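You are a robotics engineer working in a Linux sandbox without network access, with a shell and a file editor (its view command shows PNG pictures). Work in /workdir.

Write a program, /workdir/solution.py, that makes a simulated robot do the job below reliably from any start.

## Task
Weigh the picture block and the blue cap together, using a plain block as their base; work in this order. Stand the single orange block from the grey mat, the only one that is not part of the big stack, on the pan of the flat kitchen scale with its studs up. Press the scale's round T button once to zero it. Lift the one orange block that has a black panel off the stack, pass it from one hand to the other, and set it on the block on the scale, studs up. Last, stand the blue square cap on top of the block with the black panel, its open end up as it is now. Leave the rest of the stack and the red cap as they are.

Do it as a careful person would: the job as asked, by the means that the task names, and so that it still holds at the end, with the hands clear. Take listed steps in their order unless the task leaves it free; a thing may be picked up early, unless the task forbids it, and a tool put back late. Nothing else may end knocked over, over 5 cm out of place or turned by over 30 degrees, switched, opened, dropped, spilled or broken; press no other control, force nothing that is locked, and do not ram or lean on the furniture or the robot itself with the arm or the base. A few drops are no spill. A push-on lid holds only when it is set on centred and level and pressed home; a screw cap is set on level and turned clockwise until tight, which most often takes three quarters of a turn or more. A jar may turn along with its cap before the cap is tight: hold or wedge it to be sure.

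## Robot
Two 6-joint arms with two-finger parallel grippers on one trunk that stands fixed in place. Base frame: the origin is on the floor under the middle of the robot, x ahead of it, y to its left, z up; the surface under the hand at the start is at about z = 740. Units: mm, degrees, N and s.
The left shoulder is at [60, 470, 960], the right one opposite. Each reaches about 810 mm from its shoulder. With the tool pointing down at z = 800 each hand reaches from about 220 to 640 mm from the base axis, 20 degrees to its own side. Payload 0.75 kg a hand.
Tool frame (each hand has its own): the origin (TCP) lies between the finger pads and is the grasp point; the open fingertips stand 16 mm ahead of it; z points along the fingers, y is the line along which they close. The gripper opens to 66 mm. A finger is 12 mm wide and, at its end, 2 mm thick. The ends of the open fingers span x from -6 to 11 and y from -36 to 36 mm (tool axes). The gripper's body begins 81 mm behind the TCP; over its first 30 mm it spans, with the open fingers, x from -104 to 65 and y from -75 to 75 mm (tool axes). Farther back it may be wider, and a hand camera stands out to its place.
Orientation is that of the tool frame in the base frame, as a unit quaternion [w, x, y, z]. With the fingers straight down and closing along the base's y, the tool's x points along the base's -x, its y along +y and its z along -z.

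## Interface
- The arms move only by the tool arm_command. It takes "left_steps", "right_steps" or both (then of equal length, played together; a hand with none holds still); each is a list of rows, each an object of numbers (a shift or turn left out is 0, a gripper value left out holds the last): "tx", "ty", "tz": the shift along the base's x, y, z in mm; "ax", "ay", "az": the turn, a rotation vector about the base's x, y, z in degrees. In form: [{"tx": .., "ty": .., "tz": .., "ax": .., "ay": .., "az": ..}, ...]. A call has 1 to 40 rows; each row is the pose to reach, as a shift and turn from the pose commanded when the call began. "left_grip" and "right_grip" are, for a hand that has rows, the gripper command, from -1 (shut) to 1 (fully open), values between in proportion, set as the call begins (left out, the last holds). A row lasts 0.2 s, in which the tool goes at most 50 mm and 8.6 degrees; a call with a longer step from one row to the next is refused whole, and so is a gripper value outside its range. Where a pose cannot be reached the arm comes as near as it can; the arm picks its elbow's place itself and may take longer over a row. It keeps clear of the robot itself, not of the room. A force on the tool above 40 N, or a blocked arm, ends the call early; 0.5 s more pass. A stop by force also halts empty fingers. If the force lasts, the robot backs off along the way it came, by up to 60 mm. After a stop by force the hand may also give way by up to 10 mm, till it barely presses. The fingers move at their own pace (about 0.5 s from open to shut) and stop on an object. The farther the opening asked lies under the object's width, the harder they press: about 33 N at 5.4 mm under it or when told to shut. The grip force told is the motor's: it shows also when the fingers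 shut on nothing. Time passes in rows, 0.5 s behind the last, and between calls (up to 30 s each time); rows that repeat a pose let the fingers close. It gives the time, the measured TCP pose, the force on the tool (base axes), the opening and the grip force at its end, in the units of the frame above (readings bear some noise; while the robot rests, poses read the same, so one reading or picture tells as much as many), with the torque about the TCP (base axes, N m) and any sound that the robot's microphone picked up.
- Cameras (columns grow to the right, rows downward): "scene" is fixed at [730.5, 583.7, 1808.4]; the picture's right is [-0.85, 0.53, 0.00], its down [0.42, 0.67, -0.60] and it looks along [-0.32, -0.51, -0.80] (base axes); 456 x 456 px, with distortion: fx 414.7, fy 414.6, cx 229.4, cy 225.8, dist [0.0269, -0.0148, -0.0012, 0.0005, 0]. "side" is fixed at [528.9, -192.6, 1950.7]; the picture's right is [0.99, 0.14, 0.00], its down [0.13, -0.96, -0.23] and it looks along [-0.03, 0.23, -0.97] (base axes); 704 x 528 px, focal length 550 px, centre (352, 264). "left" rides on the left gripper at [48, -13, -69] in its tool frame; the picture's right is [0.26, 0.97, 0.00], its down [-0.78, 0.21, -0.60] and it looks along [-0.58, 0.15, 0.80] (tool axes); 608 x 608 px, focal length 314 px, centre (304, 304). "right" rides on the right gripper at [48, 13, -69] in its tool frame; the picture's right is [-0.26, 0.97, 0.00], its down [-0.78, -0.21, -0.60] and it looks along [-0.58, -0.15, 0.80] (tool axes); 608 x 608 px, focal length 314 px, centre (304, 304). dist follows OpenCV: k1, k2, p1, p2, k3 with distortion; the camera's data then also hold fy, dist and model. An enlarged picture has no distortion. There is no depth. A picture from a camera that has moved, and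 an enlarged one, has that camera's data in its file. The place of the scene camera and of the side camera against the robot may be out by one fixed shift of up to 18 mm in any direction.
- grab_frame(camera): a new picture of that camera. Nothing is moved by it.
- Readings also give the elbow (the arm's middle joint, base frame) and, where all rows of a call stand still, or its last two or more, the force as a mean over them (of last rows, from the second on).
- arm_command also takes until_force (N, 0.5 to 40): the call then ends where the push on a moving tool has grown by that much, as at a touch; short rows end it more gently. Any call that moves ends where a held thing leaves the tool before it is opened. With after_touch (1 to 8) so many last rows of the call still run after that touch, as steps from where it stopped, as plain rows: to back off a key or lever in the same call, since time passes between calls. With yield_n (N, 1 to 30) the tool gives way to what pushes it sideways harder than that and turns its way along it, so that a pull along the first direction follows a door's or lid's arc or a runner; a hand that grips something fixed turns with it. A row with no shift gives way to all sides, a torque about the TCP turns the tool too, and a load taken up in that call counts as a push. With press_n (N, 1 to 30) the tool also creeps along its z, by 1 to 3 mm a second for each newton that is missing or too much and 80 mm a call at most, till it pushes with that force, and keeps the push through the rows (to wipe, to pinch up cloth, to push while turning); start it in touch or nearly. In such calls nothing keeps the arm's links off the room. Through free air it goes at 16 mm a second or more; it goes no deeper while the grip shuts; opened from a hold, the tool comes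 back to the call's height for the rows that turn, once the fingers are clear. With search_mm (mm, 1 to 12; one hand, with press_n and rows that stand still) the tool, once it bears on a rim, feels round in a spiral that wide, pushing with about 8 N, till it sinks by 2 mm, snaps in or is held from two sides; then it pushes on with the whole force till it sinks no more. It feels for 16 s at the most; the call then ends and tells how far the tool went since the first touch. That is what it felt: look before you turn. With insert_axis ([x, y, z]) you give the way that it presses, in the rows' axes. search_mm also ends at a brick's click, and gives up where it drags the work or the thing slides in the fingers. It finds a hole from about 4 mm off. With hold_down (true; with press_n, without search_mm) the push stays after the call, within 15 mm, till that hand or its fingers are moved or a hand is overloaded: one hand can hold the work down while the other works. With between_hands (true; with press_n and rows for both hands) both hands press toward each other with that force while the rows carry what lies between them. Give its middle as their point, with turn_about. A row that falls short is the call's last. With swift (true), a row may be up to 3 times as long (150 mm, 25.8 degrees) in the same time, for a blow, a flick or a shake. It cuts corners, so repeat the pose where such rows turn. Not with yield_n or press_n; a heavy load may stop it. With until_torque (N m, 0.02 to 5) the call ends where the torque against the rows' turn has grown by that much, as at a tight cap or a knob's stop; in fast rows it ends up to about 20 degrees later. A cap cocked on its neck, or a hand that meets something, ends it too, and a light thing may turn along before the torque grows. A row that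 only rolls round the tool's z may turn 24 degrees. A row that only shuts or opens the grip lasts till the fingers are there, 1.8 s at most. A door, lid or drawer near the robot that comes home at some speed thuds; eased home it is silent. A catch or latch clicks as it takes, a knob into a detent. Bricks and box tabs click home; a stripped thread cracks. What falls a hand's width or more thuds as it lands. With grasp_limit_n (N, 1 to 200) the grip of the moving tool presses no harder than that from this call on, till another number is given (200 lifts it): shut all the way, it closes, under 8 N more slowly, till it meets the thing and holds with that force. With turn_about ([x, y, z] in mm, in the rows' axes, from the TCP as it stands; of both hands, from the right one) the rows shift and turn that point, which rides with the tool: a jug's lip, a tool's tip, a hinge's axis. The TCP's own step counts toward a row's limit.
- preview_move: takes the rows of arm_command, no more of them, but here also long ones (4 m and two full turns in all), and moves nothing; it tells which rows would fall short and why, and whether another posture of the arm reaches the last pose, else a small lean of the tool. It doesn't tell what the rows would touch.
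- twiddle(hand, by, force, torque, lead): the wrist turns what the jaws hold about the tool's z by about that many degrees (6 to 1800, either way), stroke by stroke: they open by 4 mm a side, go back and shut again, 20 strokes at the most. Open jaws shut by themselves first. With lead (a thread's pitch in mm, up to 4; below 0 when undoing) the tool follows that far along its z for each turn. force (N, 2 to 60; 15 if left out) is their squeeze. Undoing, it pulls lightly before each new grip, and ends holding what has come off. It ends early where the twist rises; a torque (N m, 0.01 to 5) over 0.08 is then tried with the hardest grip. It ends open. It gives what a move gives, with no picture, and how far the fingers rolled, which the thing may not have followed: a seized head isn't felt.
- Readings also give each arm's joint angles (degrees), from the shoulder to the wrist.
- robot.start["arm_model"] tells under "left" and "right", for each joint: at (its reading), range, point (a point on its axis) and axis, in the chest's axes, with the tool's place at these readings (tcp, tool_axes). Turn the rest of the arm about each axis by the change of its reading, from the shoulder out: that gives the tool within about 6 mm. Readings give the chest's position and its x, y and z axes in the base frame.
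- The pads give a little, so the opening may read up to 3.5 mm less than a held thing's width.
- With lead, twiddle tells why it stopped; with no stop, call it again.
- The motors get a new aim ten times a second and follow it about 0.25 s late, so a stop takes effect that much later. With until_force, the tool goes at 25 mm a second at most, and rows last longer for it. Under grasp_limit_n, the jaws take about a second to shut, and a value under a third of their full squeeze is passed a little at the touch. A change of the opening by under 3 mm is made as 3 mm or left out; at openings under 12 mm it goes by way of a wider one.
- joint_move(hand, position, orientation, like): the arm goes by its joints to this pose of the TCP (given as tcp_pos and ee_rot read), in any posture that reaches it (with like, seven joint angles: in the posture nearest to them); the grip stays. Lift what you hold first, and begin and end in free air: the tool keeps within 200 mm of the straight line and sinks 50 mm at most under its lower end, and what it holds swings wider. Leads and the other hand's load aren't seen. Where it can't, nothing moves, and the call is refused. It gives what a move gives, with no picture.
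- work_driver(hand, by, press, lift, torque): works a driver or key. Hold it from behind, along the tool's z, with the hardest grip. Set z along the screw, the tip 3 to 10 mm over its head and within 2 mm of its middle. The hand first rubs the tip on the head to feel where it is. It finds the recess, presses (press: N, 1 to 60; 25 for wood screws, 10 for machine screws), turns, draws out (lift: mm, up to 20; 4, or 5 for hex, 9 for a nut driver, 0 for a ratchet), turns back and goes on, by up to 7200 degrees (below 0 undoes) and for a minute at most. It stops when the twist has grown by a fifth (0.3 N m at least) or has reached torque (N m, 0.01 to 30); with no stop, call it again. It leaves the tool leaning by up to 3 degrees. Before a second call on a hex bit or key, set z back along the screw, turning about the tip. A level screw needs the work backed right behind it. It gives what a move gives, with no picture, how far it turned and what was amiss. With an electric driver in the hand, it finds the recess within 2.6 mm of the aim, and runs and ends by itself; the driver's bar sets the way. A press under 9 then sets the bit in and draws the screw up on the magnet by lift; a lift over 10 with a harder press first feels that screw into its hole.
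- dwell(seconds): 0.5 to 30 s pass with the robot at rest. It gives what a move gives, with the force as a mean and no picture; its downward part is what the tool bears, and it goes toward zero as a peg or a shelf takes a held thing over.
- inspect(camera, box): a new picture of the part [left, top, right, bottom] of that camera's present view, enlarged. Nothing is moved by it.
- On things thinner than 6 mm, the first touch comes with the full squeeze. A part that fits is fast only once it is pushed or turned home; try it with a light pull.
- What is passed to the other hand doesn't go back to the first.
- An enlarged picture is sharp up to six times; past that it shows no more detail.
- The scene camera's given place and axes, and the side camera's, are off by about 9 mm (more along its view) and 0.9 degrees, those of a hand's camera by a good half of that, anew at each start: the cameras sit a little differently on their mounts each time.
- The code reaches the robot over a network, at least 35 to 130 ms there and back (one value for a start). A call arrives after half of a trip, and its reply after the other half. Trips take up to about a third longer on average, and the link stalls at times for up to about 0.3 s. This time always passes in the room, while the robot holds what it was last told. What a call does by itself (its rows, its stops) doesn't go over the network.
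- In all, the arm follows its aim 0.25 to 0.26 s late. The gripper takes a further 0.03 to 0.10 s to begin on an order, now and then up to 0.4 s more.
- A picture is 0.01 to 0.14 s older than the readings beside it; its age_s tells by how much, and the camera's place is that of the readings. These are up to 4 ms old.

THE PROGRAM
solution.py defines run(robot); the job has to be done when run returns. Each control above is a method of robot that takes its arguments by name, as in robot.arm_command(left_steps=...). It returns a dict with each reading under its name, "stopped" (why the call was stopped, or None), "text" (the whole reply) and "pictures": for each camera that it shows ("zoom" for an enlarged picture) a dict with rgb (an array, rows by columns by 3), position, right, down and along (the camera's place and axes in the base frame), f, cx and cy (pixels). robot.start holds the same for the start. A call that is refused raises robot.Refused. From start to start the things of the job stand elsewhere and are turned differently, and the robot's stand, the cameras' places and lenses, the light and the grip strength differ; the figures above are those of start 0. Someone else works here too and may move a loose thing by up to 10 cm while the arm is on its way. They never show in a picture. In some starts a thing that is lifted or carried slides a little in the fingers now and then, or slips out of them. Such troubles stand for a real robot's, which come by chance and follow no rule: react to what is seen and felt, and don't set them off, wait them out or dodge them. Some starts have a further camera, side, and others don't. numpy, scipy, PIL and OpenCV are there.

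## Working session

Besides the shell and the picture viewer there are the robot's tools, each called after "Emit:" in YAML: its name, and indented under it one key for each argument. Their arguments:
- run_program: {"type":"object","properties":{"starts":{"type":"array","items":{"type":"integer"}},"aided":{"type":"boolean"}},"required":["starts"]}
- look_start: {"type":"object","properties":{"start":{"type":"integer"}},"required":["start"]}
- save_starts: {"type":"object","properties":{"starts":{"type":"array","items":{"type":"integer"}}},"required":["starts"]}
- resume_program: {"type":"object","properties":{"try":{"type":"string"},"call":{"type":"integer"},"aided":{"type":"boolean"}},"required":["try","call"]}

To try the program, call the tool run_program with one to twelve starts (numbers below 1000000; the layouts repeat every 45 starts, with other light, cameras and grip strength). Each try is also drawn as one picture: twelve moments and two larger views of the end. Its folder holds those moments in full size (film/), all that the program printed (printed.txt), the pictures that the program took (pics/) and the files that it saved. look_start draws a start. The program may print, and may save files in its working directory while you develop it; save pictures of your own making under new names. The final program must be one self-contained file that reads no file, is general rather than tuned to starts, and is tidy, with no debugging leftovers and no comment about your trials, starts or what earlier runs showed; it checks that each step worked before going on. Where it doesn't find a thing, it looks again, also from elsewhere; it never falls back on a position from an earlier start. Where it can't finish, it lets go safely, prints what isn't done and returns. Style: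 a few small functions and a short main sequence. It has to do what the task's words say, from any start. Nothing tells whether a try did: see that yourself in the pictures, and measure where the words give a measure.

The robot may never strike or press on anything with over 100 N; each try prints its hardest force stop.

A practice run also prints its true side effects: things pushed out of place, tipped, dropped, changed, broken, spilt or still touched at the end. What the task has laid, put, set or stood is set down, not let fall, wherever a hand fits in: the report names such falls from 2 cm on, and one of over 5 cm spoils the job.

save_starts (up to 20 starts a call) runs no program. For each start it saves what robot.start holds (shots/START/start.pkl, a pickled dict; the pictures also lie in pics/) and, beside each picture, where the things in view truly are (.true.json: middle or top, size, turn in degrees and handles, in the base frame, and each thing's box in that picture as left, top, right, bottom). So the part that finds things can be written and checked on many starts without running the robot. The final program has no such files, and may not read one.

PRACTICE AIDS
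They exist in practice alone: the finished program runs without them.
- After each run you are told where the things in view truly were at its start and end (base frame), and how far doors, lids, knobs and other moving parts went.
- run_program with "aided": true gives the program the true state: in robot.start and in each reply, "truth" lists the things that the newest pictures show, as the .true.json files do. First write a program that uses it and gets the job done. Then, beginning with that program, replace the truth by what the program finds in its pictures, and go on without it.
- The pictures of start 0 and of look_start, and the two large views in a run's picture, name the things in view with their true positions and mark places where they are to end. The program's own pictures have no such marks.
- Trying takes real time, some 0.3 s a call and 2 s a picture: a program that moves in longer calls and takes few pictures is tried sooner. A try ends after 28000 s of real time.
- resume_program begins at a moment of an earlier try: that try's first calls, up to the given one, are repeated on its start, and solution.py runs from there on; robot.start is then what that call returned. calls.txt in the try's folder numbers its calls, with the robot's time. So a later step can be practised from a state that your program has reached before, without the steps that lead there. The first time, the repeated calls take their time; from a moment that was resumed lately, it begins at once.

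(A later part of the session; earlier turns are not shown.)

```bash
cd /workdir; grep -v -E "locate|recheck" runs/060_start127/log.txt | cut -c1-250 | head -60; echo; head -16 runs/060_start33/log.txt | cut -c1-250
```

```text
  1.3 travel left (35 35 35 35) 35
  3.9 travel right (35 35 35 35) 35
  5.2 travel left (35 35 35 35) 35
 13.8 travel left (35 35 35 35) 35
 17.2 travel right (35 35 35 35) 35
 18.9 travel right (35 35 35 35) 35
 21.1 map #4 plain block ((0.95 437) (0.97 513) (0.90 427) (0.87 324) (0.92 520)) ([ 672.5 -149.1  739.9] [800.9 424.7 898.7] [404.6   1.5 740.3] [358.7 411.8 739. ] [347.6 190.9 741.4])
 21.1 STEP standing the plain block on the scale
 21.1 plan plain block 7.53 right [22.7 25.4 82.9  3.7 26.7 -5. ] [365.6 190.8 759.4] False
 21.1 travel right (35 35 35 35) 35
 54.2 sight #5 plain block 0.98 99 [ 1.1 -7.   1.5  2.3 -2.7 -1.7]
 58.1 sight #6 plain block 0.94 99 [ 0.9 -1.6 -0.3  0.2 -0.3  0.5]
 66.2 gripped 52.80 31.00 [ 0.9  1.9 -4.7  0.3 -0.4  0.5]
 69.3 carry [24.  47.1 55.   1.7 36.3 -3.8] [ 67.4  58.5  29.2 -21.3  56.   31.9] 36.27 z [54 55 57 60 64 70 74]
 71.7 watch #8 plain block (1.00) [-5.3 10.3  1.5  1.3 -0.6  0.6] 0.66
 71.7 truth plain block (548.00 55.00 875.00) -146.00 tilt 1 | est [553.9  45.8 875.2] 123.73 0.66
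 71.7 carry [ 44.5  51.6  42.8 -10.2  45.7  13.6] [ 66.7  58.9  27.9 -20.8  58.1  30.8] 45.72 z [71 71 71 72 73 74]
 74.9 witness 2.07 [ 17.2  35.   99.7 -56.3 100.6 -37.7]
 74.9 travel left (35 35 35 35) 35
 78.1 sight #9 scale 0.75 99 [  6.  -11.8  -9.5   2.1   2.9  -0.7]
 78.1 inks True True (0.00 0.00)
 78.1 ink False
 78.1 watch #12 plain block (0.96 0.87 0.93) [-6.5  2.9  1.  -0.2  0.8  0.6] 0.59
 78.1 truth plain block (356.00 202.00 876.00) -139.00 tilt 0 | est [361.  193.5 878.3] 130.29 0.59
 80.3 SETBACK the right arm was stopped: stopped in row 2 (right hand): the force on the tool passed its limit at 40 N (the readings are from after the stop); the commanded pose is now the measured one ((block (360.00 195.00 837.00) -140.00 1) (star 
 81.1 travel left (35 35 35 35) 35
 85.7 STEP standing the plain block on the scale
 85.7 carry [ 66.2  58.8  29.3 -21.1  57.8  30.4] [ 68.3  54.3  37.5 -29.9  58.4  46.4] 57.43 z [68 68 68 71 74 74]
 85.7 watch #14 plain block (0.94) [ 1.7  0.5 -1.9 -0.1 -0.6  0.1] 1.43
 85.7 truth plain block (361.00 196.00 871.00) -140.00 tilt 1 | est [366.1 188.1 870.1] 130.11 1.43
 85.7 carry [ 66.2  58.8  29.3 -21.1  57.8  30.4] [ 68.2  54.   37.6 -29.2  58.6  46.2] 57.56 z [66 66 66 70 74 74]
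 89.8 SETBACK the right arm was stopped: stopped in row 5 (right hand): the force on the tool passed its limit at 40 N (the readings are from after the stop); the commanded pose is now the measured one ((block (357.00 191.00 862.00) -143.00 2) (star 
 91.2 STEP standing the plain block on the scale
 91.2 carry [ 66.9  59.1  25.8 -22.   63.2  32.5] [ 64.9  53.7  38.2 -21.4  52.6  31.8] 52.56 z [79 79 79 74 74]
 91.2 watch #16 plain block (0.93) [ 0.1 -0.4 -1.7 -0.1  0.1 -0. ] 2.69
 91.2 truth plain block (357.00 191.00 882.00) -143.00 tilt 2 | est [362.3 183.5 880.8] 127.21 2.69
 91.2 carry [ 66.9  59.1  25.8 -22.   63.2  32.5] [ 64.9  53.5  38.4 -21.4  52.4  31.8] 52.44 z [77 77 77 74 74]
 95.6 SETBACK the right arm was stopped: stopped in row 6 (right hand): the force on the tool passed its limit at 40 N (the readings are from after the stop); the commanded pose is now the measured one ((block (365.00 188.00 871.00) -141.00 2) (star 
 97.0 STEP standing the plain block on the scale
 97.0 carry [ 65.9  61.5  19.1 -20.1  66.7  28.3] [ 64.9  53.5  38.4 -21.4  52.4  31.8] 52.44 z [85 85 85 74 74]
 97.0 watch #18 plain block (0.92) [-0.1 -0.9  0.  -0.  -0.1 -0. ] 3.16
 97.0 truth plain block (365.00 187.00 890.00) -142.00 tilt 3 | est [370.1 179.4 889. ] 128.38 3.16
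 97.0 carry [ 65.9  61.5  19.1 -20.1  66.7  28.3] [ 64.9  53.8  37.8 -21.3  52.7  31.6] 52.70 z [85 85 85 74 74]
101.5 SETBACK the right arm was stopped: stopped in row 7 (right hand): the force on the tool passed its limit at 40 N (the readings are from after the stop); the commanded pose is now the measured one ((block (369.00 186.00 875.00) -141.00 2) (star 
102.9 STEP standing the plain block on the scale
102.9 carry [ 65.2  61.4  18.6 -19.4  66.5  26.8] [ 64.9  53.8  37.8 -21.3  52.7  31.6] 52.70 z [89 89 89 74 74]
102.9 watch #20 plain block (0.93) [ 0.3  0.6 -0.4  0.  -0.1 -0.1] 2.80
102.9 truth plain block (370.00 186.00 894.00) -141.00 tilt 2 | est [375.6 178.2 892.8] 128.97 2.80
102.9 carry [ 65.2  61.4  18.6 -19.4  66.5  26.8] [ 64.8  53.7  37.9 -21.   52.7  31.4] 52.73 z [89 89 89 74 74]
107.5 SETBACK the right arm was stopped: stopped in row 7 (right hand): the force on the tool passed its limit at 40 N (the readings are from after the stop); the commanded pose is now the measured one ((block (370.00 187.00 878.00) -140.00 2) (star 
109.0 STEP standing the plain block on the scale
109.0 carry [ 65.   62.   18.2 -18.9  66.8  25.8] [ 64.8  53.7  37.9 -21.   52.7  31.4] 52.73 z [84 84 84 74 74]
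109.0 watch #22 plain block (0.92) [-0.1 -0.7 -1.8 -0.2  0.  -0.1] 3.72
109.0 truth plain block (370.00 184.00 887.00) -140.00 tilt 3 | est [375.5 176.  885.9] 129.57 3.72
109.0 carry [ 65.   62.   18.2 -18.9  66.8  25.8] [ 64.8  53.5  37.9 -20.9  52.7  31.3] 52.65 z [82 82 82 74 74]
113.8 SETBACK the right arm was stopped: stopped in row 8 (right hand): the force on the tool passed its limit at 40 N (the readings are from after the stop); the commanded pose is now the measured one ((block (371.00 187.00 882.00) -140.00 1) (star 
115.2 STEP standing the plain block on the scale
115.2 carry [ 64.9  59.2  21.9 -18.9  64.   26.9] [ 64.8  53.5  37.9 -20.9  52.7  31.3] 52.65 z [95 95 95 74 74]
115.2 watch #24 plain block (0.92) [ 0.5  0.6  2.5  0.2 -0.1  0.1] 1.47
115.2 truth plain block (372.00 187.00 903.00) -141.00 tilt 1 | est [377.9 179.6 902. ] 129.40 1.47

  1.3 travel left (35 35 35 35) 35
  3.4 travel right (35 35 35 35) 35
  4.7 travel left (35 35 35 35) 35
 15.3 travel left (35 35 35 35) 35
 18.7 travel right (35 35 35 35) 35
 20.4 travel right (35 35 35 35) 35
 22.6 map #4 plain block ((0.99 473) (0.18 74) (0.90 345) (0.96 356) (0.94 530)) ([ 577.8 -205.1  739.9] [757.3 249.7 899.1] [ 299.6 -277.5  739.4] [354.5 266.4 739.9] [344.6  46.4 740.8])
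 22.6 SETBACK not found standing: picture block ((block (584.00 -202.00 803.00) -142.00 0) (star block (744.00 283.00 962.00) -93.00 0) (cap marker (305.00 -275.00 787.00) -120.00 0))
 22.6 travel left (35 35 35 35) 35
 35.3 travel left (35 35 35 35) 35
 38.8 travel right (35 35 35 35) 35
 40.5 travel right (35 35 35 35) 35
 42.7 map #8 plain block ((0.98 471) (0.90 425) (0.89 340) (0.94 351) (0.94 530)) ([ 580.9 -205.7  740.7] [738.9 279.7 898.4] [ 302.  -278.5  739.6] [356.2 266.1 739.3] [346.9  45.8 741. ])
 42.7 STEP standing the plain block on the scale
 42.7 plan plain block 1.84 right [ 16.5  19.1  82.9  13.8  50.6 -27.9] [364.9  45.7 759.1] False
 42.7 travel right (35 35 35 35) 35
```

View /workdir/runs/060_start127/film.png

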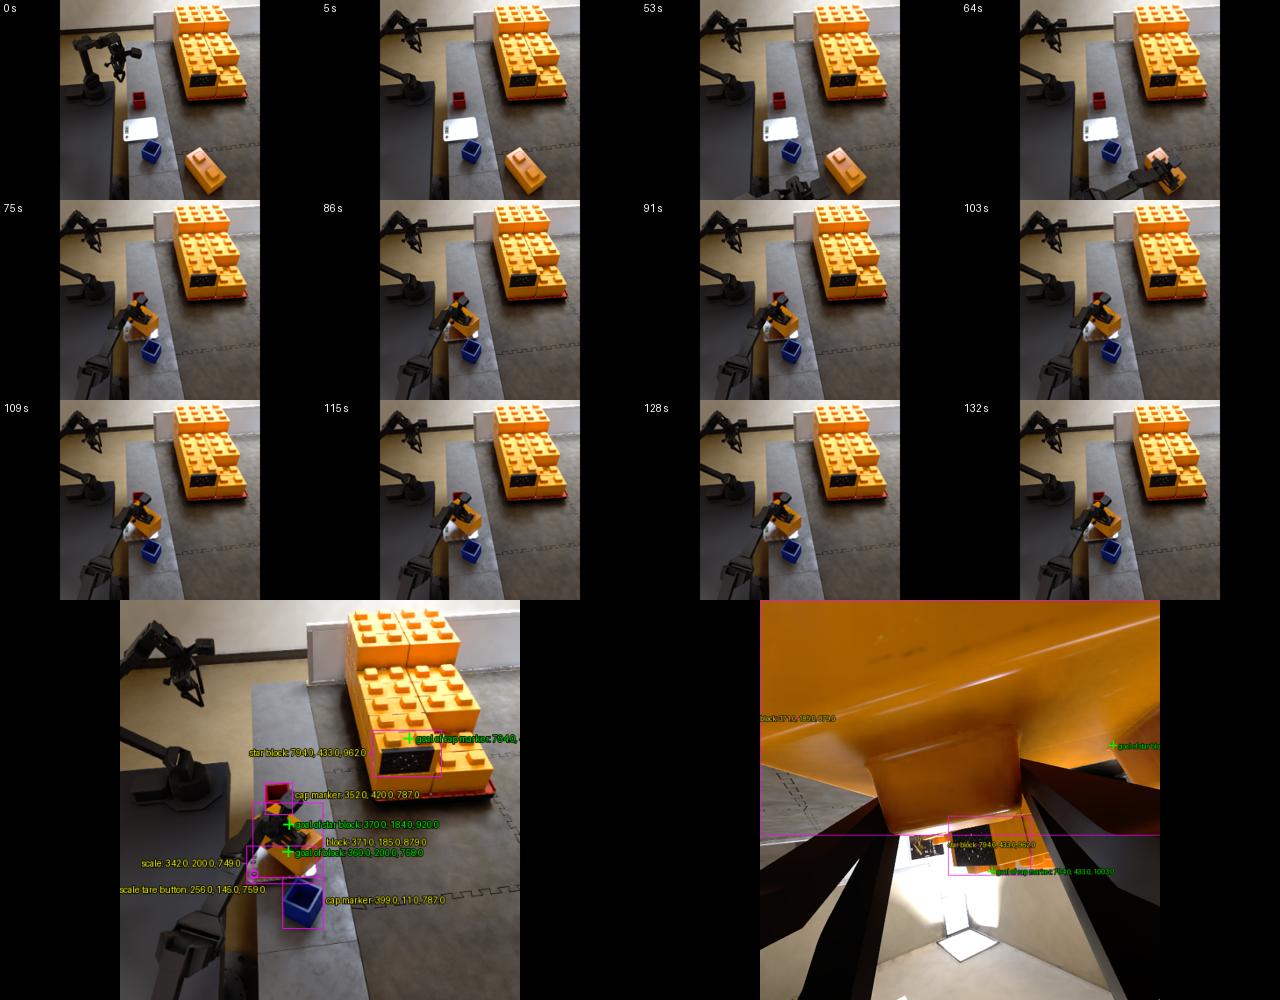

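```bash
cd /workdir && wc -l src/*.py && cat src/g_plan.py
```

```text
   74 src/a_geom.py
  136 src/b_shapes.py
  242 src/c_vision.py
  110 src/d_kin.py
  169 src/e_arm.py
  292 src/f_cell.py
  308 src/g_plan.py
  315 src/h_steps.py
 1646 total
# ---------------------------------------------------------------- planning

HALF_TURN = upright((0, 0, 0), 180)
SAG = 0.1
Plan = namedtuple("Plan", "cost arm grasp start goal sequel", defaults=(np.inf, None, None, None, None, None))


def tip_at(point, heading, lean, roll):
    return aimed(point, heading, lean, roll) @ shift(*-FINGERTIP)


def block_grasps():
    """Tool poses on a block's studs, and their costs: fingers that close along the block hold it more rigidly."""
    grasps = []
    for end, roll in product((-1, 1), (0, 180)):
        for lean, cost in ((70, 1.5), (55, 2.8), (40, 4.5)):
            tool = tip_at((end * (STUD_X - 9), 0, BODY + 10), 90 + 90 * end, lean, roll)
            grasps.append((tool, cost if roll else cost + 1.5))
        for heading, lean in product((-90, 90), (0, 15, 30, 45, 60)):
            tool = tip_at((end * STUD_X, 0, BODY + 9), heading, lean, roll)
            grasps.append((tool, (lean / 60) ** 2 * (1 if roll else 2)))
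    return columns(grasps)


def cap_grasps():
    """Tool poses that pinch one of the cap's walls, and their costs; leaning fingers keep clear of the next wall."""
    grasps = []
    for wall, side, roll in product(range(0, 360, 90), (-1, 1), (0, 180)):
        for lean, ahead, depth in ((0, 0, 22), (15, 4, 22), (30, 14, 20), (45, 23, 15)):
            tool = tip_at(((CAP_SIDE - CAP_WALL) / 2, side * ahead, CAP_HEIGHT - depth), side * 90, lean, roll)
            grasps.append((upright((0, 0, 0), wall) @ tool, (lean / 42) ** 4 + (lean / 60) * (1 if roll else 1.3)))
    return columns(grasps)


def columns(rows):
    return tuple(map(np.array, zip(*rows)))


def approach(tool):
    """Where the hand looks from afar, where it looks again, and the tool pose itself."""
    return [shift(z=up) @ tool @ shift(z=-back) for up, back in ((30, 105), (22, 28), (0, 0))]


def in_stack(cell, thing):
    return bool(gap(thing.T, cell.stack.T)[0] < 20)


def drawn_out(cell, T):
    """A pose itself or, over the picture block's place in the stack, one that is clear of the block behind."""
    over_stack = norm(T[:2, 3] - cell.stack.T[:2, 3]) < 40
    return cell.picture.hover @ cell.stack.T @ shift(y=-45) if over_stack else T


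def strain(q, swinging=False):
    """The cost of postures near the end of the reach, near joint limits or, on a straight line, with a flat wrist."""
    cost = (32 / (q[..., 2] - 20).clip(1e-3)) ** 2 + (8 / (leeway(q) - 1).clip(1e-3)) ** 2
    return cost + np.logical_not(swinging) * (13 / np.abs(q[..., 4]).clip(1e-3)) ** 3


def least_strain(arm, tools):
    """About the least that it costs to be at each tool pose and a little above it."""
    costs = np.maximum(*(strain(joints_at(arm.hand, shift(z=up) @ tools)) for up in (0, 35)))
    return costs.min(1).reshape(np.shape(tools)[:-2])


def crowding(room):
    return (14 / room) ** 2 if room > 1 else np.inf


def path_cost(cell, arm, path, hull, things, other=None, swinging=False):
    cost = strain(path, swinging).max()
    if cost > 100 or np.abs(np.diff(path, axis=0)).max(initial=0) > 25:
        return np.inf
    return cost + crowding(cell.room(arm, path, hull, things, other))


def best_of(plans):
    return min(plans, key=lambda plan: plan.cost, default=Plan())


def cheapest(bounds, evaluate, tries=300):
    """The best plan that `evaluate` gives for an index; `bounds` holds the least that each can cost.

    The longer the search takes, the more a further plan has to promise."""
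    best = Plan()
    for count, flat in enumerate(np.argsort(bounds, axis=None)[:tries]):
        if bounds.flat[flat] + count / 50 >= min(0.85 * best.cost, 200):
            break
        best = best_of([best, evaluate(*np.unravel_index(flat, bounds.shape))])
    return best


def ways_in(cell, arm, tool, things, other=None, width=OPEN):
    """Cost and joint path of the approach to a tool pose, for each posture that makes it."""
    afar, *closer = approach(tool)
    failed = 2 * sum(max(gap(tool, T)) < 12 for T in cell.tried)
    paths = [arm.line(q, *closer) for q in arm.postures(afar)]
    ways = [(failed + path_cost(cell, arm, path, gripper_hull(width), things, other), path) for path in paths]
    return [way for way in ways if way[0] < np.inf]


def routes(cell, start, end):
    """Poses that lead away from a start, and the pose from which to come to an end: the lowest routes first."""
    if gap(start, cell.stack.T)[0] < 120:
        beside = start @ shift(y=-100)
        yield [beside, shift(z=-150) @ beside], end
    for extra in (-np.inf, 0, 45, 90, 140):
        level = max(start[2, 3], end[2, 3]) + extra
        up, over = (shift(z=max(level - T[2, 3], 0)) @ T for T in (start, end))
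        yield [up], over


def fall_risk(poses, start, end):
    """The cost of carrying a thing higher than it has to be."""
    return max(np.mean(poses, 0)[2, 3] - min(end[2, 3], (start + end)[2, 3] / 2) - 20, 0) / 35


def way_across(cell, arm, thing, grasp, q, start, end):
    """Cost and joint path of a carry that keeps as low as is safe; its middle leg is a line or a swing."""
    start, load = drawn_out(cell, start), bulk(thing)
    load[load[:, 2] < 1, 2] = -SAG * np.ptp(load[:, 0])
    load = apply(inv(grasp), load)
    hull, best = np.vstack([gripper_hull(OPEN), np.c_[load, np.zeros(len(load))]]), (100, None)
    free = len(arm.line(q, start @ grasp)) + 1
    for away, over in routes(cell, start, end):
        least = fall_risk([away[-1], over], start, end) + max(0.8, strain(arm.postures(over @ grasp), True).min())
        if least > best[0]:
            continue
        first = arm.line(q, *np.array([start, *away]) @ grasp)
        swings = [sweep(first[-1], goal) for goal in arm.postures(over @ grasp)]
        for swinging, middle in zip((False, True, True), [arm.line(first[-1], over @ grasp), *swings]):
            poses = links_at(arm.hand, middle)[1] @ arm.error @ inv(grasp)
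            cost = fall_risk(poses, start, end) + swinging * (1 + (tilt_of(poses).max() / 20) ** 2)
            if cost + strain(middle[1:], swinging).max() < best[0]:
                legs = first, middle[1:-1], arm.line(middle[-1], end @ grasp)
                path, swung = np.vstack(legs), np.repeat([False, swinging, False], [len(leg) for leg in legs])
                cost += path_cost(cell, arm, path[free:], hull, cell.things(thing), REST, swung[free:])
                best = (cost, path) if cost < best[0] else best
    return best


def delivery_cost(cell, arm, thing, grasp, q, start, goal):
    """The cost of carrying a thing from a free pose, setting it down at its goal and backing off."""
    cost, path = way_across(cell, arm, thing, grasp, q, start, thing.hover @ goal)
    if path is None:
        return np.inf
    path = arm.line(path[-1], *approach(goal @ grasp)[::-1])
    return cost / 2 + path_cost(cell, arm, path, gripper_hull(OPEN), cell.things(thing), REST)


def plan_move(cell, arms, thing, grasps, goals, start, other=None):
    """The best hand, grasp and goal for moving a thing; grasps and goals come with costs of their own."""
    (grasps, grasp_costs), (goals, goal_costs) = grasps, goals
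    own = np.add.outer(grasp_costs, goal_costs)
    bounds = np.array([own + least_strain(arm, start @ grasps)[:, None]
                       + 1.5 * least_strain(arm, goals @ grasps[:, None]) + 0.5 for arm in arms])

    def deliver(arm, g, cost, path, k):
        cost += delivery_cost(cell, arm, thing, grasps[g], path[-1], thing.hover @ start, goals[k])
        return Plan(own[g, k] + cost, arm, grasps[g], path[0], goals[k])

    def evaluate(a, g):
        return best_of(cheapest(bounds[a, g] + cost, partial(deliver, arms[a], g, cost, path), 6)
                       for cost, path in ways_in(cell, arms[a], start @ grasps[g], cell.things(thing), other))

    return cheapest(bounds.min(-1), evaluate)


def plan_delivery(cell, arm, goals):
    """The best goal for the thing that a hand holds."""
    (goals, costs), grasp = goals, inv(arm.hold)

    def evaluate(k):
        cost = delivery_cost(cell, arm, arm.held, grasp, arm.q, arm.held.T, goals[k])
        return Plan(costs[k] + cost, arm, goal=goals[k])

    return cheapest(costs + 1.5 * least_strain(arm, goals @ grasp), evaluate, 30)


def plan_relay(cell, arms, thing, grasps, goals):
    """Like plan_move, but by way of a free spot on the table where that is much easier."""
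    direct = plan_move(cell, arms, thing, grasps, goals, thing.T)
    if direct.cost < 7:
        return direct
    spots = free_spots(cell, thing)
    first, second = (np.min([grasps[1] + least_strain(arm, spots[:, None] @ grasps[0])
                             + (costs[:, None] + least_strain(arm, ends[:, None] @ grasps[0])).min(0)
                             for arm in arms], axis=(0, 2)) for ends, costs in ((thing.T[None], np.zeros(1)), goals))

    def evaluate(k):
        there = plan_move(cell, arms, thing, grasps, (spots[k:k + 1], [0]), thing.T)
        on = plan_move(cell, arms, thing, grasps, goals, spots[k]) if there.arm else there
        return there._replace(cost=3 + there.cost / 2 + on.cost, sequel=on)

    return best_of([direct, cheapest(3 + first / 2 + second, evaluate, 8)])


def free_spots(cell, thing):
    """Poses where a thing has room and stands wholly on the table, which ends short of the robot's stand."""
    edge = cell.stack.T[0, 3] - STACK_FROM_EDGE
    spots = [upright((x, y, TABLE), yaw) for x, y, yaw in
             product(np.arange(max(250, edge + 75), 600, 75), range(-360, 100, 40), range(0, 360, 30))]
    return np.array([T for T in spots if apply(T, thing.shape.corners[0])[:, 0].min() > edge + 15
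                     and room_at(cell, thing, T) > 35])


def press_options(cell):
    """Ways to press the T button with shut fingers, the easiest first, each with the balls that the hand sweeps."""
    tools, own = columns((tip_at(BUTTON, heading, lean, roll), (lean / 35) ** 2) for heading, lean, roll in
                         product(range(-120, 121, 30), (5, 15, 25, 35), range(0, 360, 30)))
    things, hull, options = cell.things(cell.scale, cell.base), gripper_hull(0.0), []
    for arm in (cell.left, cell.right):
        costs = own + least_strain(arm, cell.scale.T @ tools)
        for tool, cost in zip(tools[costs < 4], costs[costs < 4]):
            balls = np.vstack([apply(T, hull[:, :3]) for T in approach(cell.scale.T @ tool)]), np.tile(hull[:, 3], 3)
            options.append((Plan(cost + crowding(clearance(*balls, things)), arm, tool), balls))
    return sorted(options, key=lambda option: option[0].cost)


def press_costs(cell, options, base_pose, spare=np.inf):
    """The options' costs beside the plain block, which must not be touched while the scale is zeroed.

    Options that can't come within `spare` of the best are left out."""
    block, costs = Thing("block", cell.base.shape, base_pose, margin=8), []
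    for plan, balls in options:
        if plan.cost > min(costs, default=np.inf) + spare:
            break
        costs.append(plan.cost + crowding(clearance(*balls, [block])))
    return np.array(costs)


def plan_press(cell):
    """The best hand and tool pose for the T button."""
    options = press_options(cell)
    costs = press_costs(cell, options, cell.base.T)

    def evaluate(k):
        plan = options[k][0]
        ways = ways_in(cell, plan.arm, cell.scale.T @ plan.grasp, cell.things(cell.scale), width=0.0)
        return best_of(plan._replace(cost=costs[k] + cost, start=path[0]) for cost, path in ways)

    return cheapest(costs, evaluate)


def base_goals(cell):
    """Poses of the plain block on the pan, costed by how well the button and the block's top can then be reached."""
    (grasps, grasp_costs), options, goals = block_grasps(), press_options(cell), []
    for x, y, yaw in product((0, 10, 18), (-26, -13, 0, 13), range(70, 131, 10)):
        T = cell.scale.T @ upright(np.add(PAN, (x, y, 0)), yaw)
        cost = (x / 20) ** 2 + (y / 15) ** 2 + ((yaw - 90) / 40) ** 2
        cost += crowding(room_at(cell, cell.base, T, cell.scale))
        cost += press_costs(cell, options, T, -0.2).min(initial=50)
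        cost += (grasp_costs + least_strain(cell.right, cell.picture.hover @ T @ shift(z=BODY) @ grasps)).min()
        goals += [(T, cost), (T @ HALF_TURN, cost)]
    goals, costs = columns(goals)
    return goals, costs - costs.min(initial=100)


def plan_offer(cell, goals):
    """The left hand's plan to hold out the picture block where the right hand can best take it on."""
    left, right, thing, (grasps, costs) = cell.left, cell.right, cell.picture, block_grasps()
    spots, own = columns((upright((x, y, z), yaw), (z - 805) / 35 + (x < 450)) for x, y, z, yaw in
                         product((400, 470, 540), range(-190, 51, 80), (805, 850, 900), (-15, -30, -45, -75)))
    onward = costs + 1.5 * least_strain(right, goals[:, None] @ grasps).min(0)
    taking = (onward + least_strain(right, spots[:, None] @ grasps))[:, grasps[:, 0, 3] > 0].min(1)
    if left.held:
        grasps, costs = inv(left.hold)[None], np.zeros(1)
    spots = spots[:, None] @ np.where(grasps[:, :1, 3:] > 0, HALF_TURN, np.eye(4))
    own = own[:, None] + costs
    bounds = own + taking[:, None] + least_strain(left, spots @ grasps) + 2
    bounds += 0 if left.held else least_strain(left, thing.T @ grasps)

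    @cache
    def picks(g):
        others = cell.things(thing, cell.stack)
        return [(0, [left.q])] if left.held else ways_in(cell, left, thing.T @ grasps[g], others)

    def offer(s, g, cost, way):
        start = thing.T if left.held else thing.hover @ thing.T
        across, path = way_across(cell, left, thing, grasps[g], way[-1], start, spots[s, g])
        onward = plan_taking(cell, spots[s, g], grasps[g], goals, path[-1]).cost if across < 20 else np.inf
        return Plan(own[s, g] + cost + across + onward, left, grasps[g], way[0], spots[s, g])

    return cheapest(bounds, lambda s, g: best_of(offer(s, g, *pick) for pick in picks(g)), 100)


def plan_taking(cell, spot, offered, goals, giver=None):
    """The right hand's plan to take the picture block by its free stud and to set it down."""
    grasps, costs = block_grasps()
    free = grasps[:, 0, 3] * offered[0, 3] < 0
    return plan_move(cell, [cell.right], cell.picture, (grasps[free], costs[free]), (goals, np.zeros(len(goals))),
                     spot, giver)


def plan_witness(cell, arm, point):
    """A posture from which a free hand's camera has a clear view of a point."""
    tools, own = columns((aimed(point, heading, lean, 180) @ shift(x=85, z=-distance), (90 - lean) / 30)
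                         for heading, lean, distance in product(range(-150, 151, 15), (45, 60, 75, 90), (200, 260)))
    hull = np.vstack([gripper_hull(OPEN), [(20, 0, 40, 25), (0, 0, 70, 25)]])
    postures = joints_at(arm.hand, tools)

    def evaluate(k, branch):
        q = postures[k, branch]
        return Plan(own[k] + strain(q) + 9 * crowding(cell.room(arm, q, hull, cell.things())), arm, start=q)

    return cheapest(own[:, None] + strain(postures), evaluate)
```

```bash
cd /workdir && cat src/h_steps.py
```

```text
# ---------------------------------------------------------------- handling things

STUD_GRIP = 52.0


def reach(cell, plan, things):
    """Brings the hand to just before a pose on the first of the things, looking twice on the way."""
    if not plan.arm:
        raise Setback(f"no hand can get at the {things[0].name}")
    arm = plan.arm
    cell.tried.append(things[0].T @ plan.grasp)
    cell.travel(arm, plan.start)
    for span, tolerance in ((30, 2), (12, 1)):
        sight(cell, arm, things, span)
        arm.settle(approach(things[0].T @ plan.grasp)[1], tolerance)


def take(cell, plan, thing, *landmarks):
    """Grips a thing as planned."""
    arm = plan.arm
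    note("plan", thing, plan.cost, arm and arm.hand, plan.start, arm and plan.goal[:3, 3], bool(plan.sequel))
    reach(cell, plan, [thing, *landmarks])
    arm.settle(thing.T @ plan.grasp, 1.5, mm=10)
    if gap(arm.T, thing.T @ plan.grasp)[0] > 8:
        raise Setback(f"the {arm.hand} hand does not get to the {thing.name}")
    if thing is not cell.cap:
        arm.glide(shift(z=-3 if cell.other(arm).held else -6) @ thing.T @ plan.grasp, mm=6)
    hold = inv(arm.T) @ thing.T
    arm.open(0.0)
    note("gripped", arm.width, arm.reading("grasp_force"), step_between(thing.T @ plan.grasp, arm.T))
    if abs(arm.width - (7 if thing is cell.cap else STUD_GRIP)) > 4:
        thing.doubt = 0.2
        raise Setback(f"the fingers missed the {thing.name}")
    arm.held, arm.hold, arm.held_width, thing.doubt = thing, hold, arm.width, 0.0


def lift(arm):
    """Lifts the held thing straight up until the readings show it free."""
    arm.held.haunts.append(arm.held.T)
    arm.settle(arm.held.hover @ arm.T, 8, mm=8)


def carry_path(cell, arm, end):
    path = way_across(cell, arm, arm.held, inv(arm.hold), arm.q, arm.held.T, end)[1]
    if path is None:
        raise Setback(f"there is no way to carry the {arm.held.name}")
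    note("carry", path[0], path[-1], np.abs(path[:, 4]).min(), "z", (links_at(arm.hand, path)[1] @ arm.error @ arm.hold)[::len(path) // 7 + 1, 2, 3].astype(int) - 740)
    return sweep(*path, degrees=(3, 3, 4, 7, 4, 7))


def carry(cell, arm, end):
    """Carries the held thing to a pose; well short of it, and not high up, a look shows how the thing hangs."""
    path = carry_path(cell, arm, end)
    off = (links_at(arm.hand, path)[1] @ arm.error @ arm.hold)[:, :3, 3] - end[:3, 3]
    halts = np.flatnonzero((norm(off[:, :2], axis=1) > LENGTH + 35) & (off[:, 2] < 60) & (np.abs(path[:, 4]) > 20))
    arm.follow(path[:halts.max(initial=0) + 1])
    with suppress(Setback):
        watch(cell, arm.held, [], None, arm)
        near_truth(cell.robot, arm.held)
    arm.follow(carry_path(cell, arm, end))


def release(arm):
    """Opens the hand and backs it out the way it came in."""
    arm.open()
    afar, near, _ = approach(arm.T)
    arm.settle(near, 15)
    arm.glide(afar)


def post_witness(cell, arm, point, landmarks):
    """Brings a free hand to where its camera sees a point."""
    plan = plan_witness(cell, arm, point)
    note("witness", plan.cost, plan.start)
    if plan.arm:
        cell.travel(arm, plan.start)
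        with suppress(Setback):
            sight(cell, arm, landmarks, 30)
    return plan.arm


def line_up(cell, arm, target, supports, witness, tolerance=1.5):
    """Moves the held thing until it is seen at the target."""
    thing = arm.held
    for _ in range(4):
        watch(cell, thing, supports, witness, arm)
        near_truth(cell.robot, thing)
        distance, angle = gap(thing.T, target)
        if distance < 1.7 * tolerance and angle < tolerance:
            return
        arm.settle(target @ inv(arm.hold))


def lower(cell, arm, goal, supports, witness):
    """Lowers the held thing until it is seen to sit; if it is caught on top of studs, it is lined up anew."""
    thing, height = arm.held, np.inf
    for _ in range(3):
        if height > STUD_TOP - BODY - 3:
            line_up(cell, arm, shift(z=38 if thing is cell.picture else 25) @ goal, supports, witness)
        for depth in range(5, 24, 6):
            arm.glide(shift(z=-depth) @ goal @ inv(arm.hold), mm=6)
            note("down", step_between(goal, thing.T), arm.reading("wrist_force"))
            if thing.T[2, 3] > goal[2, 3] - depth + 3:
                break
        watch(cell, thing, supports, witness, arm)
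        near_truth(cell.robot, thing)
        height = thing.T[2, 3] - goal[2, 3]
        if height < (12 if witness else 20):
            return
    raise Setback(f"the {thing.name} does not sit down")


def set_down(cell, arm, goal, supports):
    """Carries the held thing to its goal and lets go once it is seen to stand there."""
    thing = arm.held
    thing.haunts.append(goal)
    carry(cell, arm, thing.hover @ goal)
    witness = post_witness(cell, cell.other(arm), goal[:3, 3], supports) if supports else None
    lower(cell, arm, goal, supports, witness)
    arm.glide(shift(z=3) @ arm.T)
    release(arm)
    thing.T = upright((*thing.T[:2, 3], goal[2, 3]), yaw_of(thing.T))
    watch(cell, thing, supports, witness)
    near_truth(cell.robot, thing)
    cell.park(cell.other(arm))
    cell.park(arm)
    watch(cell, thing, supports)
    near_truth(cell.robot, thing)


def stands_at(cell, thing, goals):
    """Whether a thing was set down at one of its goals; having fallen there does not count."""
    return thing in cell.loose_things() and not thing.doubt and any(max(gap(T, thing.T)) < 10 for T in goals[0])


def move(cell, arms, thing, grasps, goals, supports):
    """Moves a thing to one of its goals, by way of the table if no one hand reaches both places."""
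    for _ in range(4):
        if stands_at(cell, thing, goals):
            return
        holder = next((arm for arm in (cell.left, cell.right) if arm.held), None)
        if holder:
            plan = plan_delivery(cell, holder, goals) if holder.held is thing else Plan()
        else:
            plan = plan_relay(cell, arms, thing, grasps, goals)
            take(cell, plan, thing)
            lift(plan.arm)
        if plan.arm:
            set_down(cell, plan.arm, plan.goal, [] if plan.sequel else supports)
        else:
            put_aside(cell, holder)
    raise Setback(f"the {thing.name} does not stand where it should")


def put_aside(cell, arm):
    """Sets what a hand holds on a free spot of the table."""
    spots = free_spots(cell, arm.held)
    plan = plan_delivery(cell, arm, (spots, norm(spots[:, :3, 3] - arm.held.T[:3, 3], axis=1) / 100))
    if not plan.arm:
        raise Setback(f"there is no room for the {arm.held.name}")
    set_down(cell, arm, plan.goal, [])


def bring_near(cell, arm, thing):
    """The other hand moves a block on the table to where this hand takes it with ease."""
    spots, (grasps, costs) = free_spots(cell, thing), block_grasps()
    ease = (costs + least_strain(arm, spots[:, None] @ grasps)).min(1)
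    best = np.argsort(ease)[:60]
    move(cell, [cell.other(arm)], thing, (grasps, costs), (spots[best], 2 * ease[best]), [])


def back_off(cell):
    """Takes both hands clear of things after a setback; what they hold stays in them."""
    for arm in sorted((cell.left, cell.right), key=lambda arm: arm.held is not None):
        if arm.held:
            if clearance(apply(arm.held.T, bulk(arm.held)), 0, cell.things(arm.held)) < 25:
                arm.glide(shift(z=30) @ arm.T, mm=10)
        elif np.abs(arm.q - REST).max() > 10:
            arm.open()
            if cell.room(arm, arm.q, gripper_hull(OPEN), cell.things()) < 35:
                release(arm)
            cell.park(arm)


# ---------------------------------------------------------------- the job

def base_stands(cell):
    on_pan = gap(cell.scale.T @ shift(*PAN), cell.base.T)[0] < 40
    return on_pan and (cell.zeroed or stands_at(cell, cell.base, base_goals(cell)))


def stand_base(cell):
    supports = [thing for thing in (cell.scale, cell.red_cap) if thing.T is not None]
    move(cell, [cell.left, cell.right], cell.base, block_grasps(), base_goals(cell), supports)


def press_button(cell, arm, tool):
    """Presses a little deeper each time until a click is heard, then once more to be sure, and backs off."""
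    clicks = cell.clicks
    arm.settle(shift(z=16) @ tool, mm=10)
    arm.glide(shift(z=6) @ tool, mm=5)
    for _ in range(8):
        cell.zeroed = cell.clicks > clicks
        note("press", step_between(tool, arm.T), arm.reading("wrist_force"), cell.zeroed)
        arm.glide(shift(z=-3) @ arm.T, mm=5)
        if cell.zeroed:
            break
    cell.zeroed = cell.clicks > clicks
    arm.glide(shift(z=20) @ arm.T, *approach(tool)[1::-1])


def zero_scale(cell):
    plan = plan_press(cell)
    note("plan", plan.cost, plan.start)
    if plan.arm:
        plan.arm.open(0.0)
    reach(cell, plan, [cell.scale])
    press_button(cell, plan.arm, cell.scale.T @ plan.grasp)
    if shows_weight(cell, sight(cell, plan.arm, [cell.scale])):
        cell.zeroed = False
    cell.park(plan.arm)
    plan.arm.open()
    if not cell.zeroed:
        raise Setback("the scale is not zeroed")


def picture_goals(cell):
    return columns((cell.base.T @ upright((0, 0, BODY), yaw), 0) for yaw in (0, 180))


def pass_picture(cell):
    """The left hand lifts the picture block and the right hand takes it over."""
    left, thing, goals = cell.left, cell.picture, picture_goals(cell)[0]
    offer = Plan() if cell.right.held else plan_offer(cell, goals)
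    if offer.cost > 25 and not left.held and not in_stack(cell, thing):
        bring_near(cell, left, thing)
        offer = plan_offer(cell, goals)
    if not left.held:
        take(cell, offer, thing, *[cell.stack] * in_stack(cell, thing))
        lift(left)
    elif not offer.arm:
        put_aside(cell, left)
        raise Setback("the left hand needs another hold on the picture block")
    carry(cell, left, offer.goal)
    line_up(cell, left, offer.goal, [], None, 4)
    take(cell, plan_taking(cell, thing.T, inv(left.hold), goals), thing)
    cell.passed = True
    release(left)
    cell.park(left)


def picture_stands(cell):
    return stands_at(cell, cell.picture, picture_goals(cell))


def stand_picture(cell):
    if not cell.passed:
        pass_picture(cell)
    move(cell, [cell.right], cell.picture, block_grasps(), picture_goals(cell), [cell.base, cell.scale])


def cap_goals(cell):
    return columns((cell.picture.T @ upright((0, 0, STUD_TOP), yaw), 0) for yaw in range(0, 360, 15))


def cap_stands(cell):
    return stands_at(cell, cell.cap, cap_goals(cell))


def stand_cap(cell):
    supports = [cell.picture, cell.base, cell.scale]
    move(cell, [cell.left, cell.right], cell.cap, cap_grasps(), cap_goals(cell), supports)


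def let_go(cell):
    """Ends safely: what a hand still holds goes to a free spot, or else straight down until it touches."""
    for arm in (cell.left, cell.right):
        with suppress(Setback, cell.robot.Refused):
            if arm.held:
                put_aside(cell, arm)
        with suppress(Setback, cell.robot.Refused):
            if arm.held:
                depths = np.linspace(0, TABLE - arm.held.T[2, 3] - 5, 40)
                arm.command([(0, 0, z, 0, 0, 0) for z in depths], until_force=15)
        arm.held = None
    with suppress(Setback, cell.robot.Refused):
        back_off(cell)


Step = namedtuple("Step", "name is_done work")
JOB = [Step("standing the plain block on the scale", base_stands, stand_base),
       Step("zeroing the scale", lambda cell: cell.zeroed, zero_scale),
       Step("passing the picture block on to the plain block", picture_stands, stand_picture),
       Step("standing the blue cap on top", cap_stands, stand_cap)]
ROUNDS = 18


def run(robot):
    """Clears the hands, looks, and works on the first step that is not done, until all are."""
    cell, undone = Cell(robot), JOB
    CELL[0] = cell
    for _ in range(ROUNDS):
        try:
            back_off(cell)
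            survey(cell)
            undone = list(dropwhile(lambda step: step.is_done(cell), JOB))
            if not undone:
                return
            note("STEP", undone[0].name)
            undone[0].work(cell)
        except (Setback, robot.Refused) as setback:
            note("SETBACK", setback, true_brief(cell.robot))
            print("Setback:", setback)
    let_go(cell)
    print("Not done:", "; ".join(step.name for step in undone))
```

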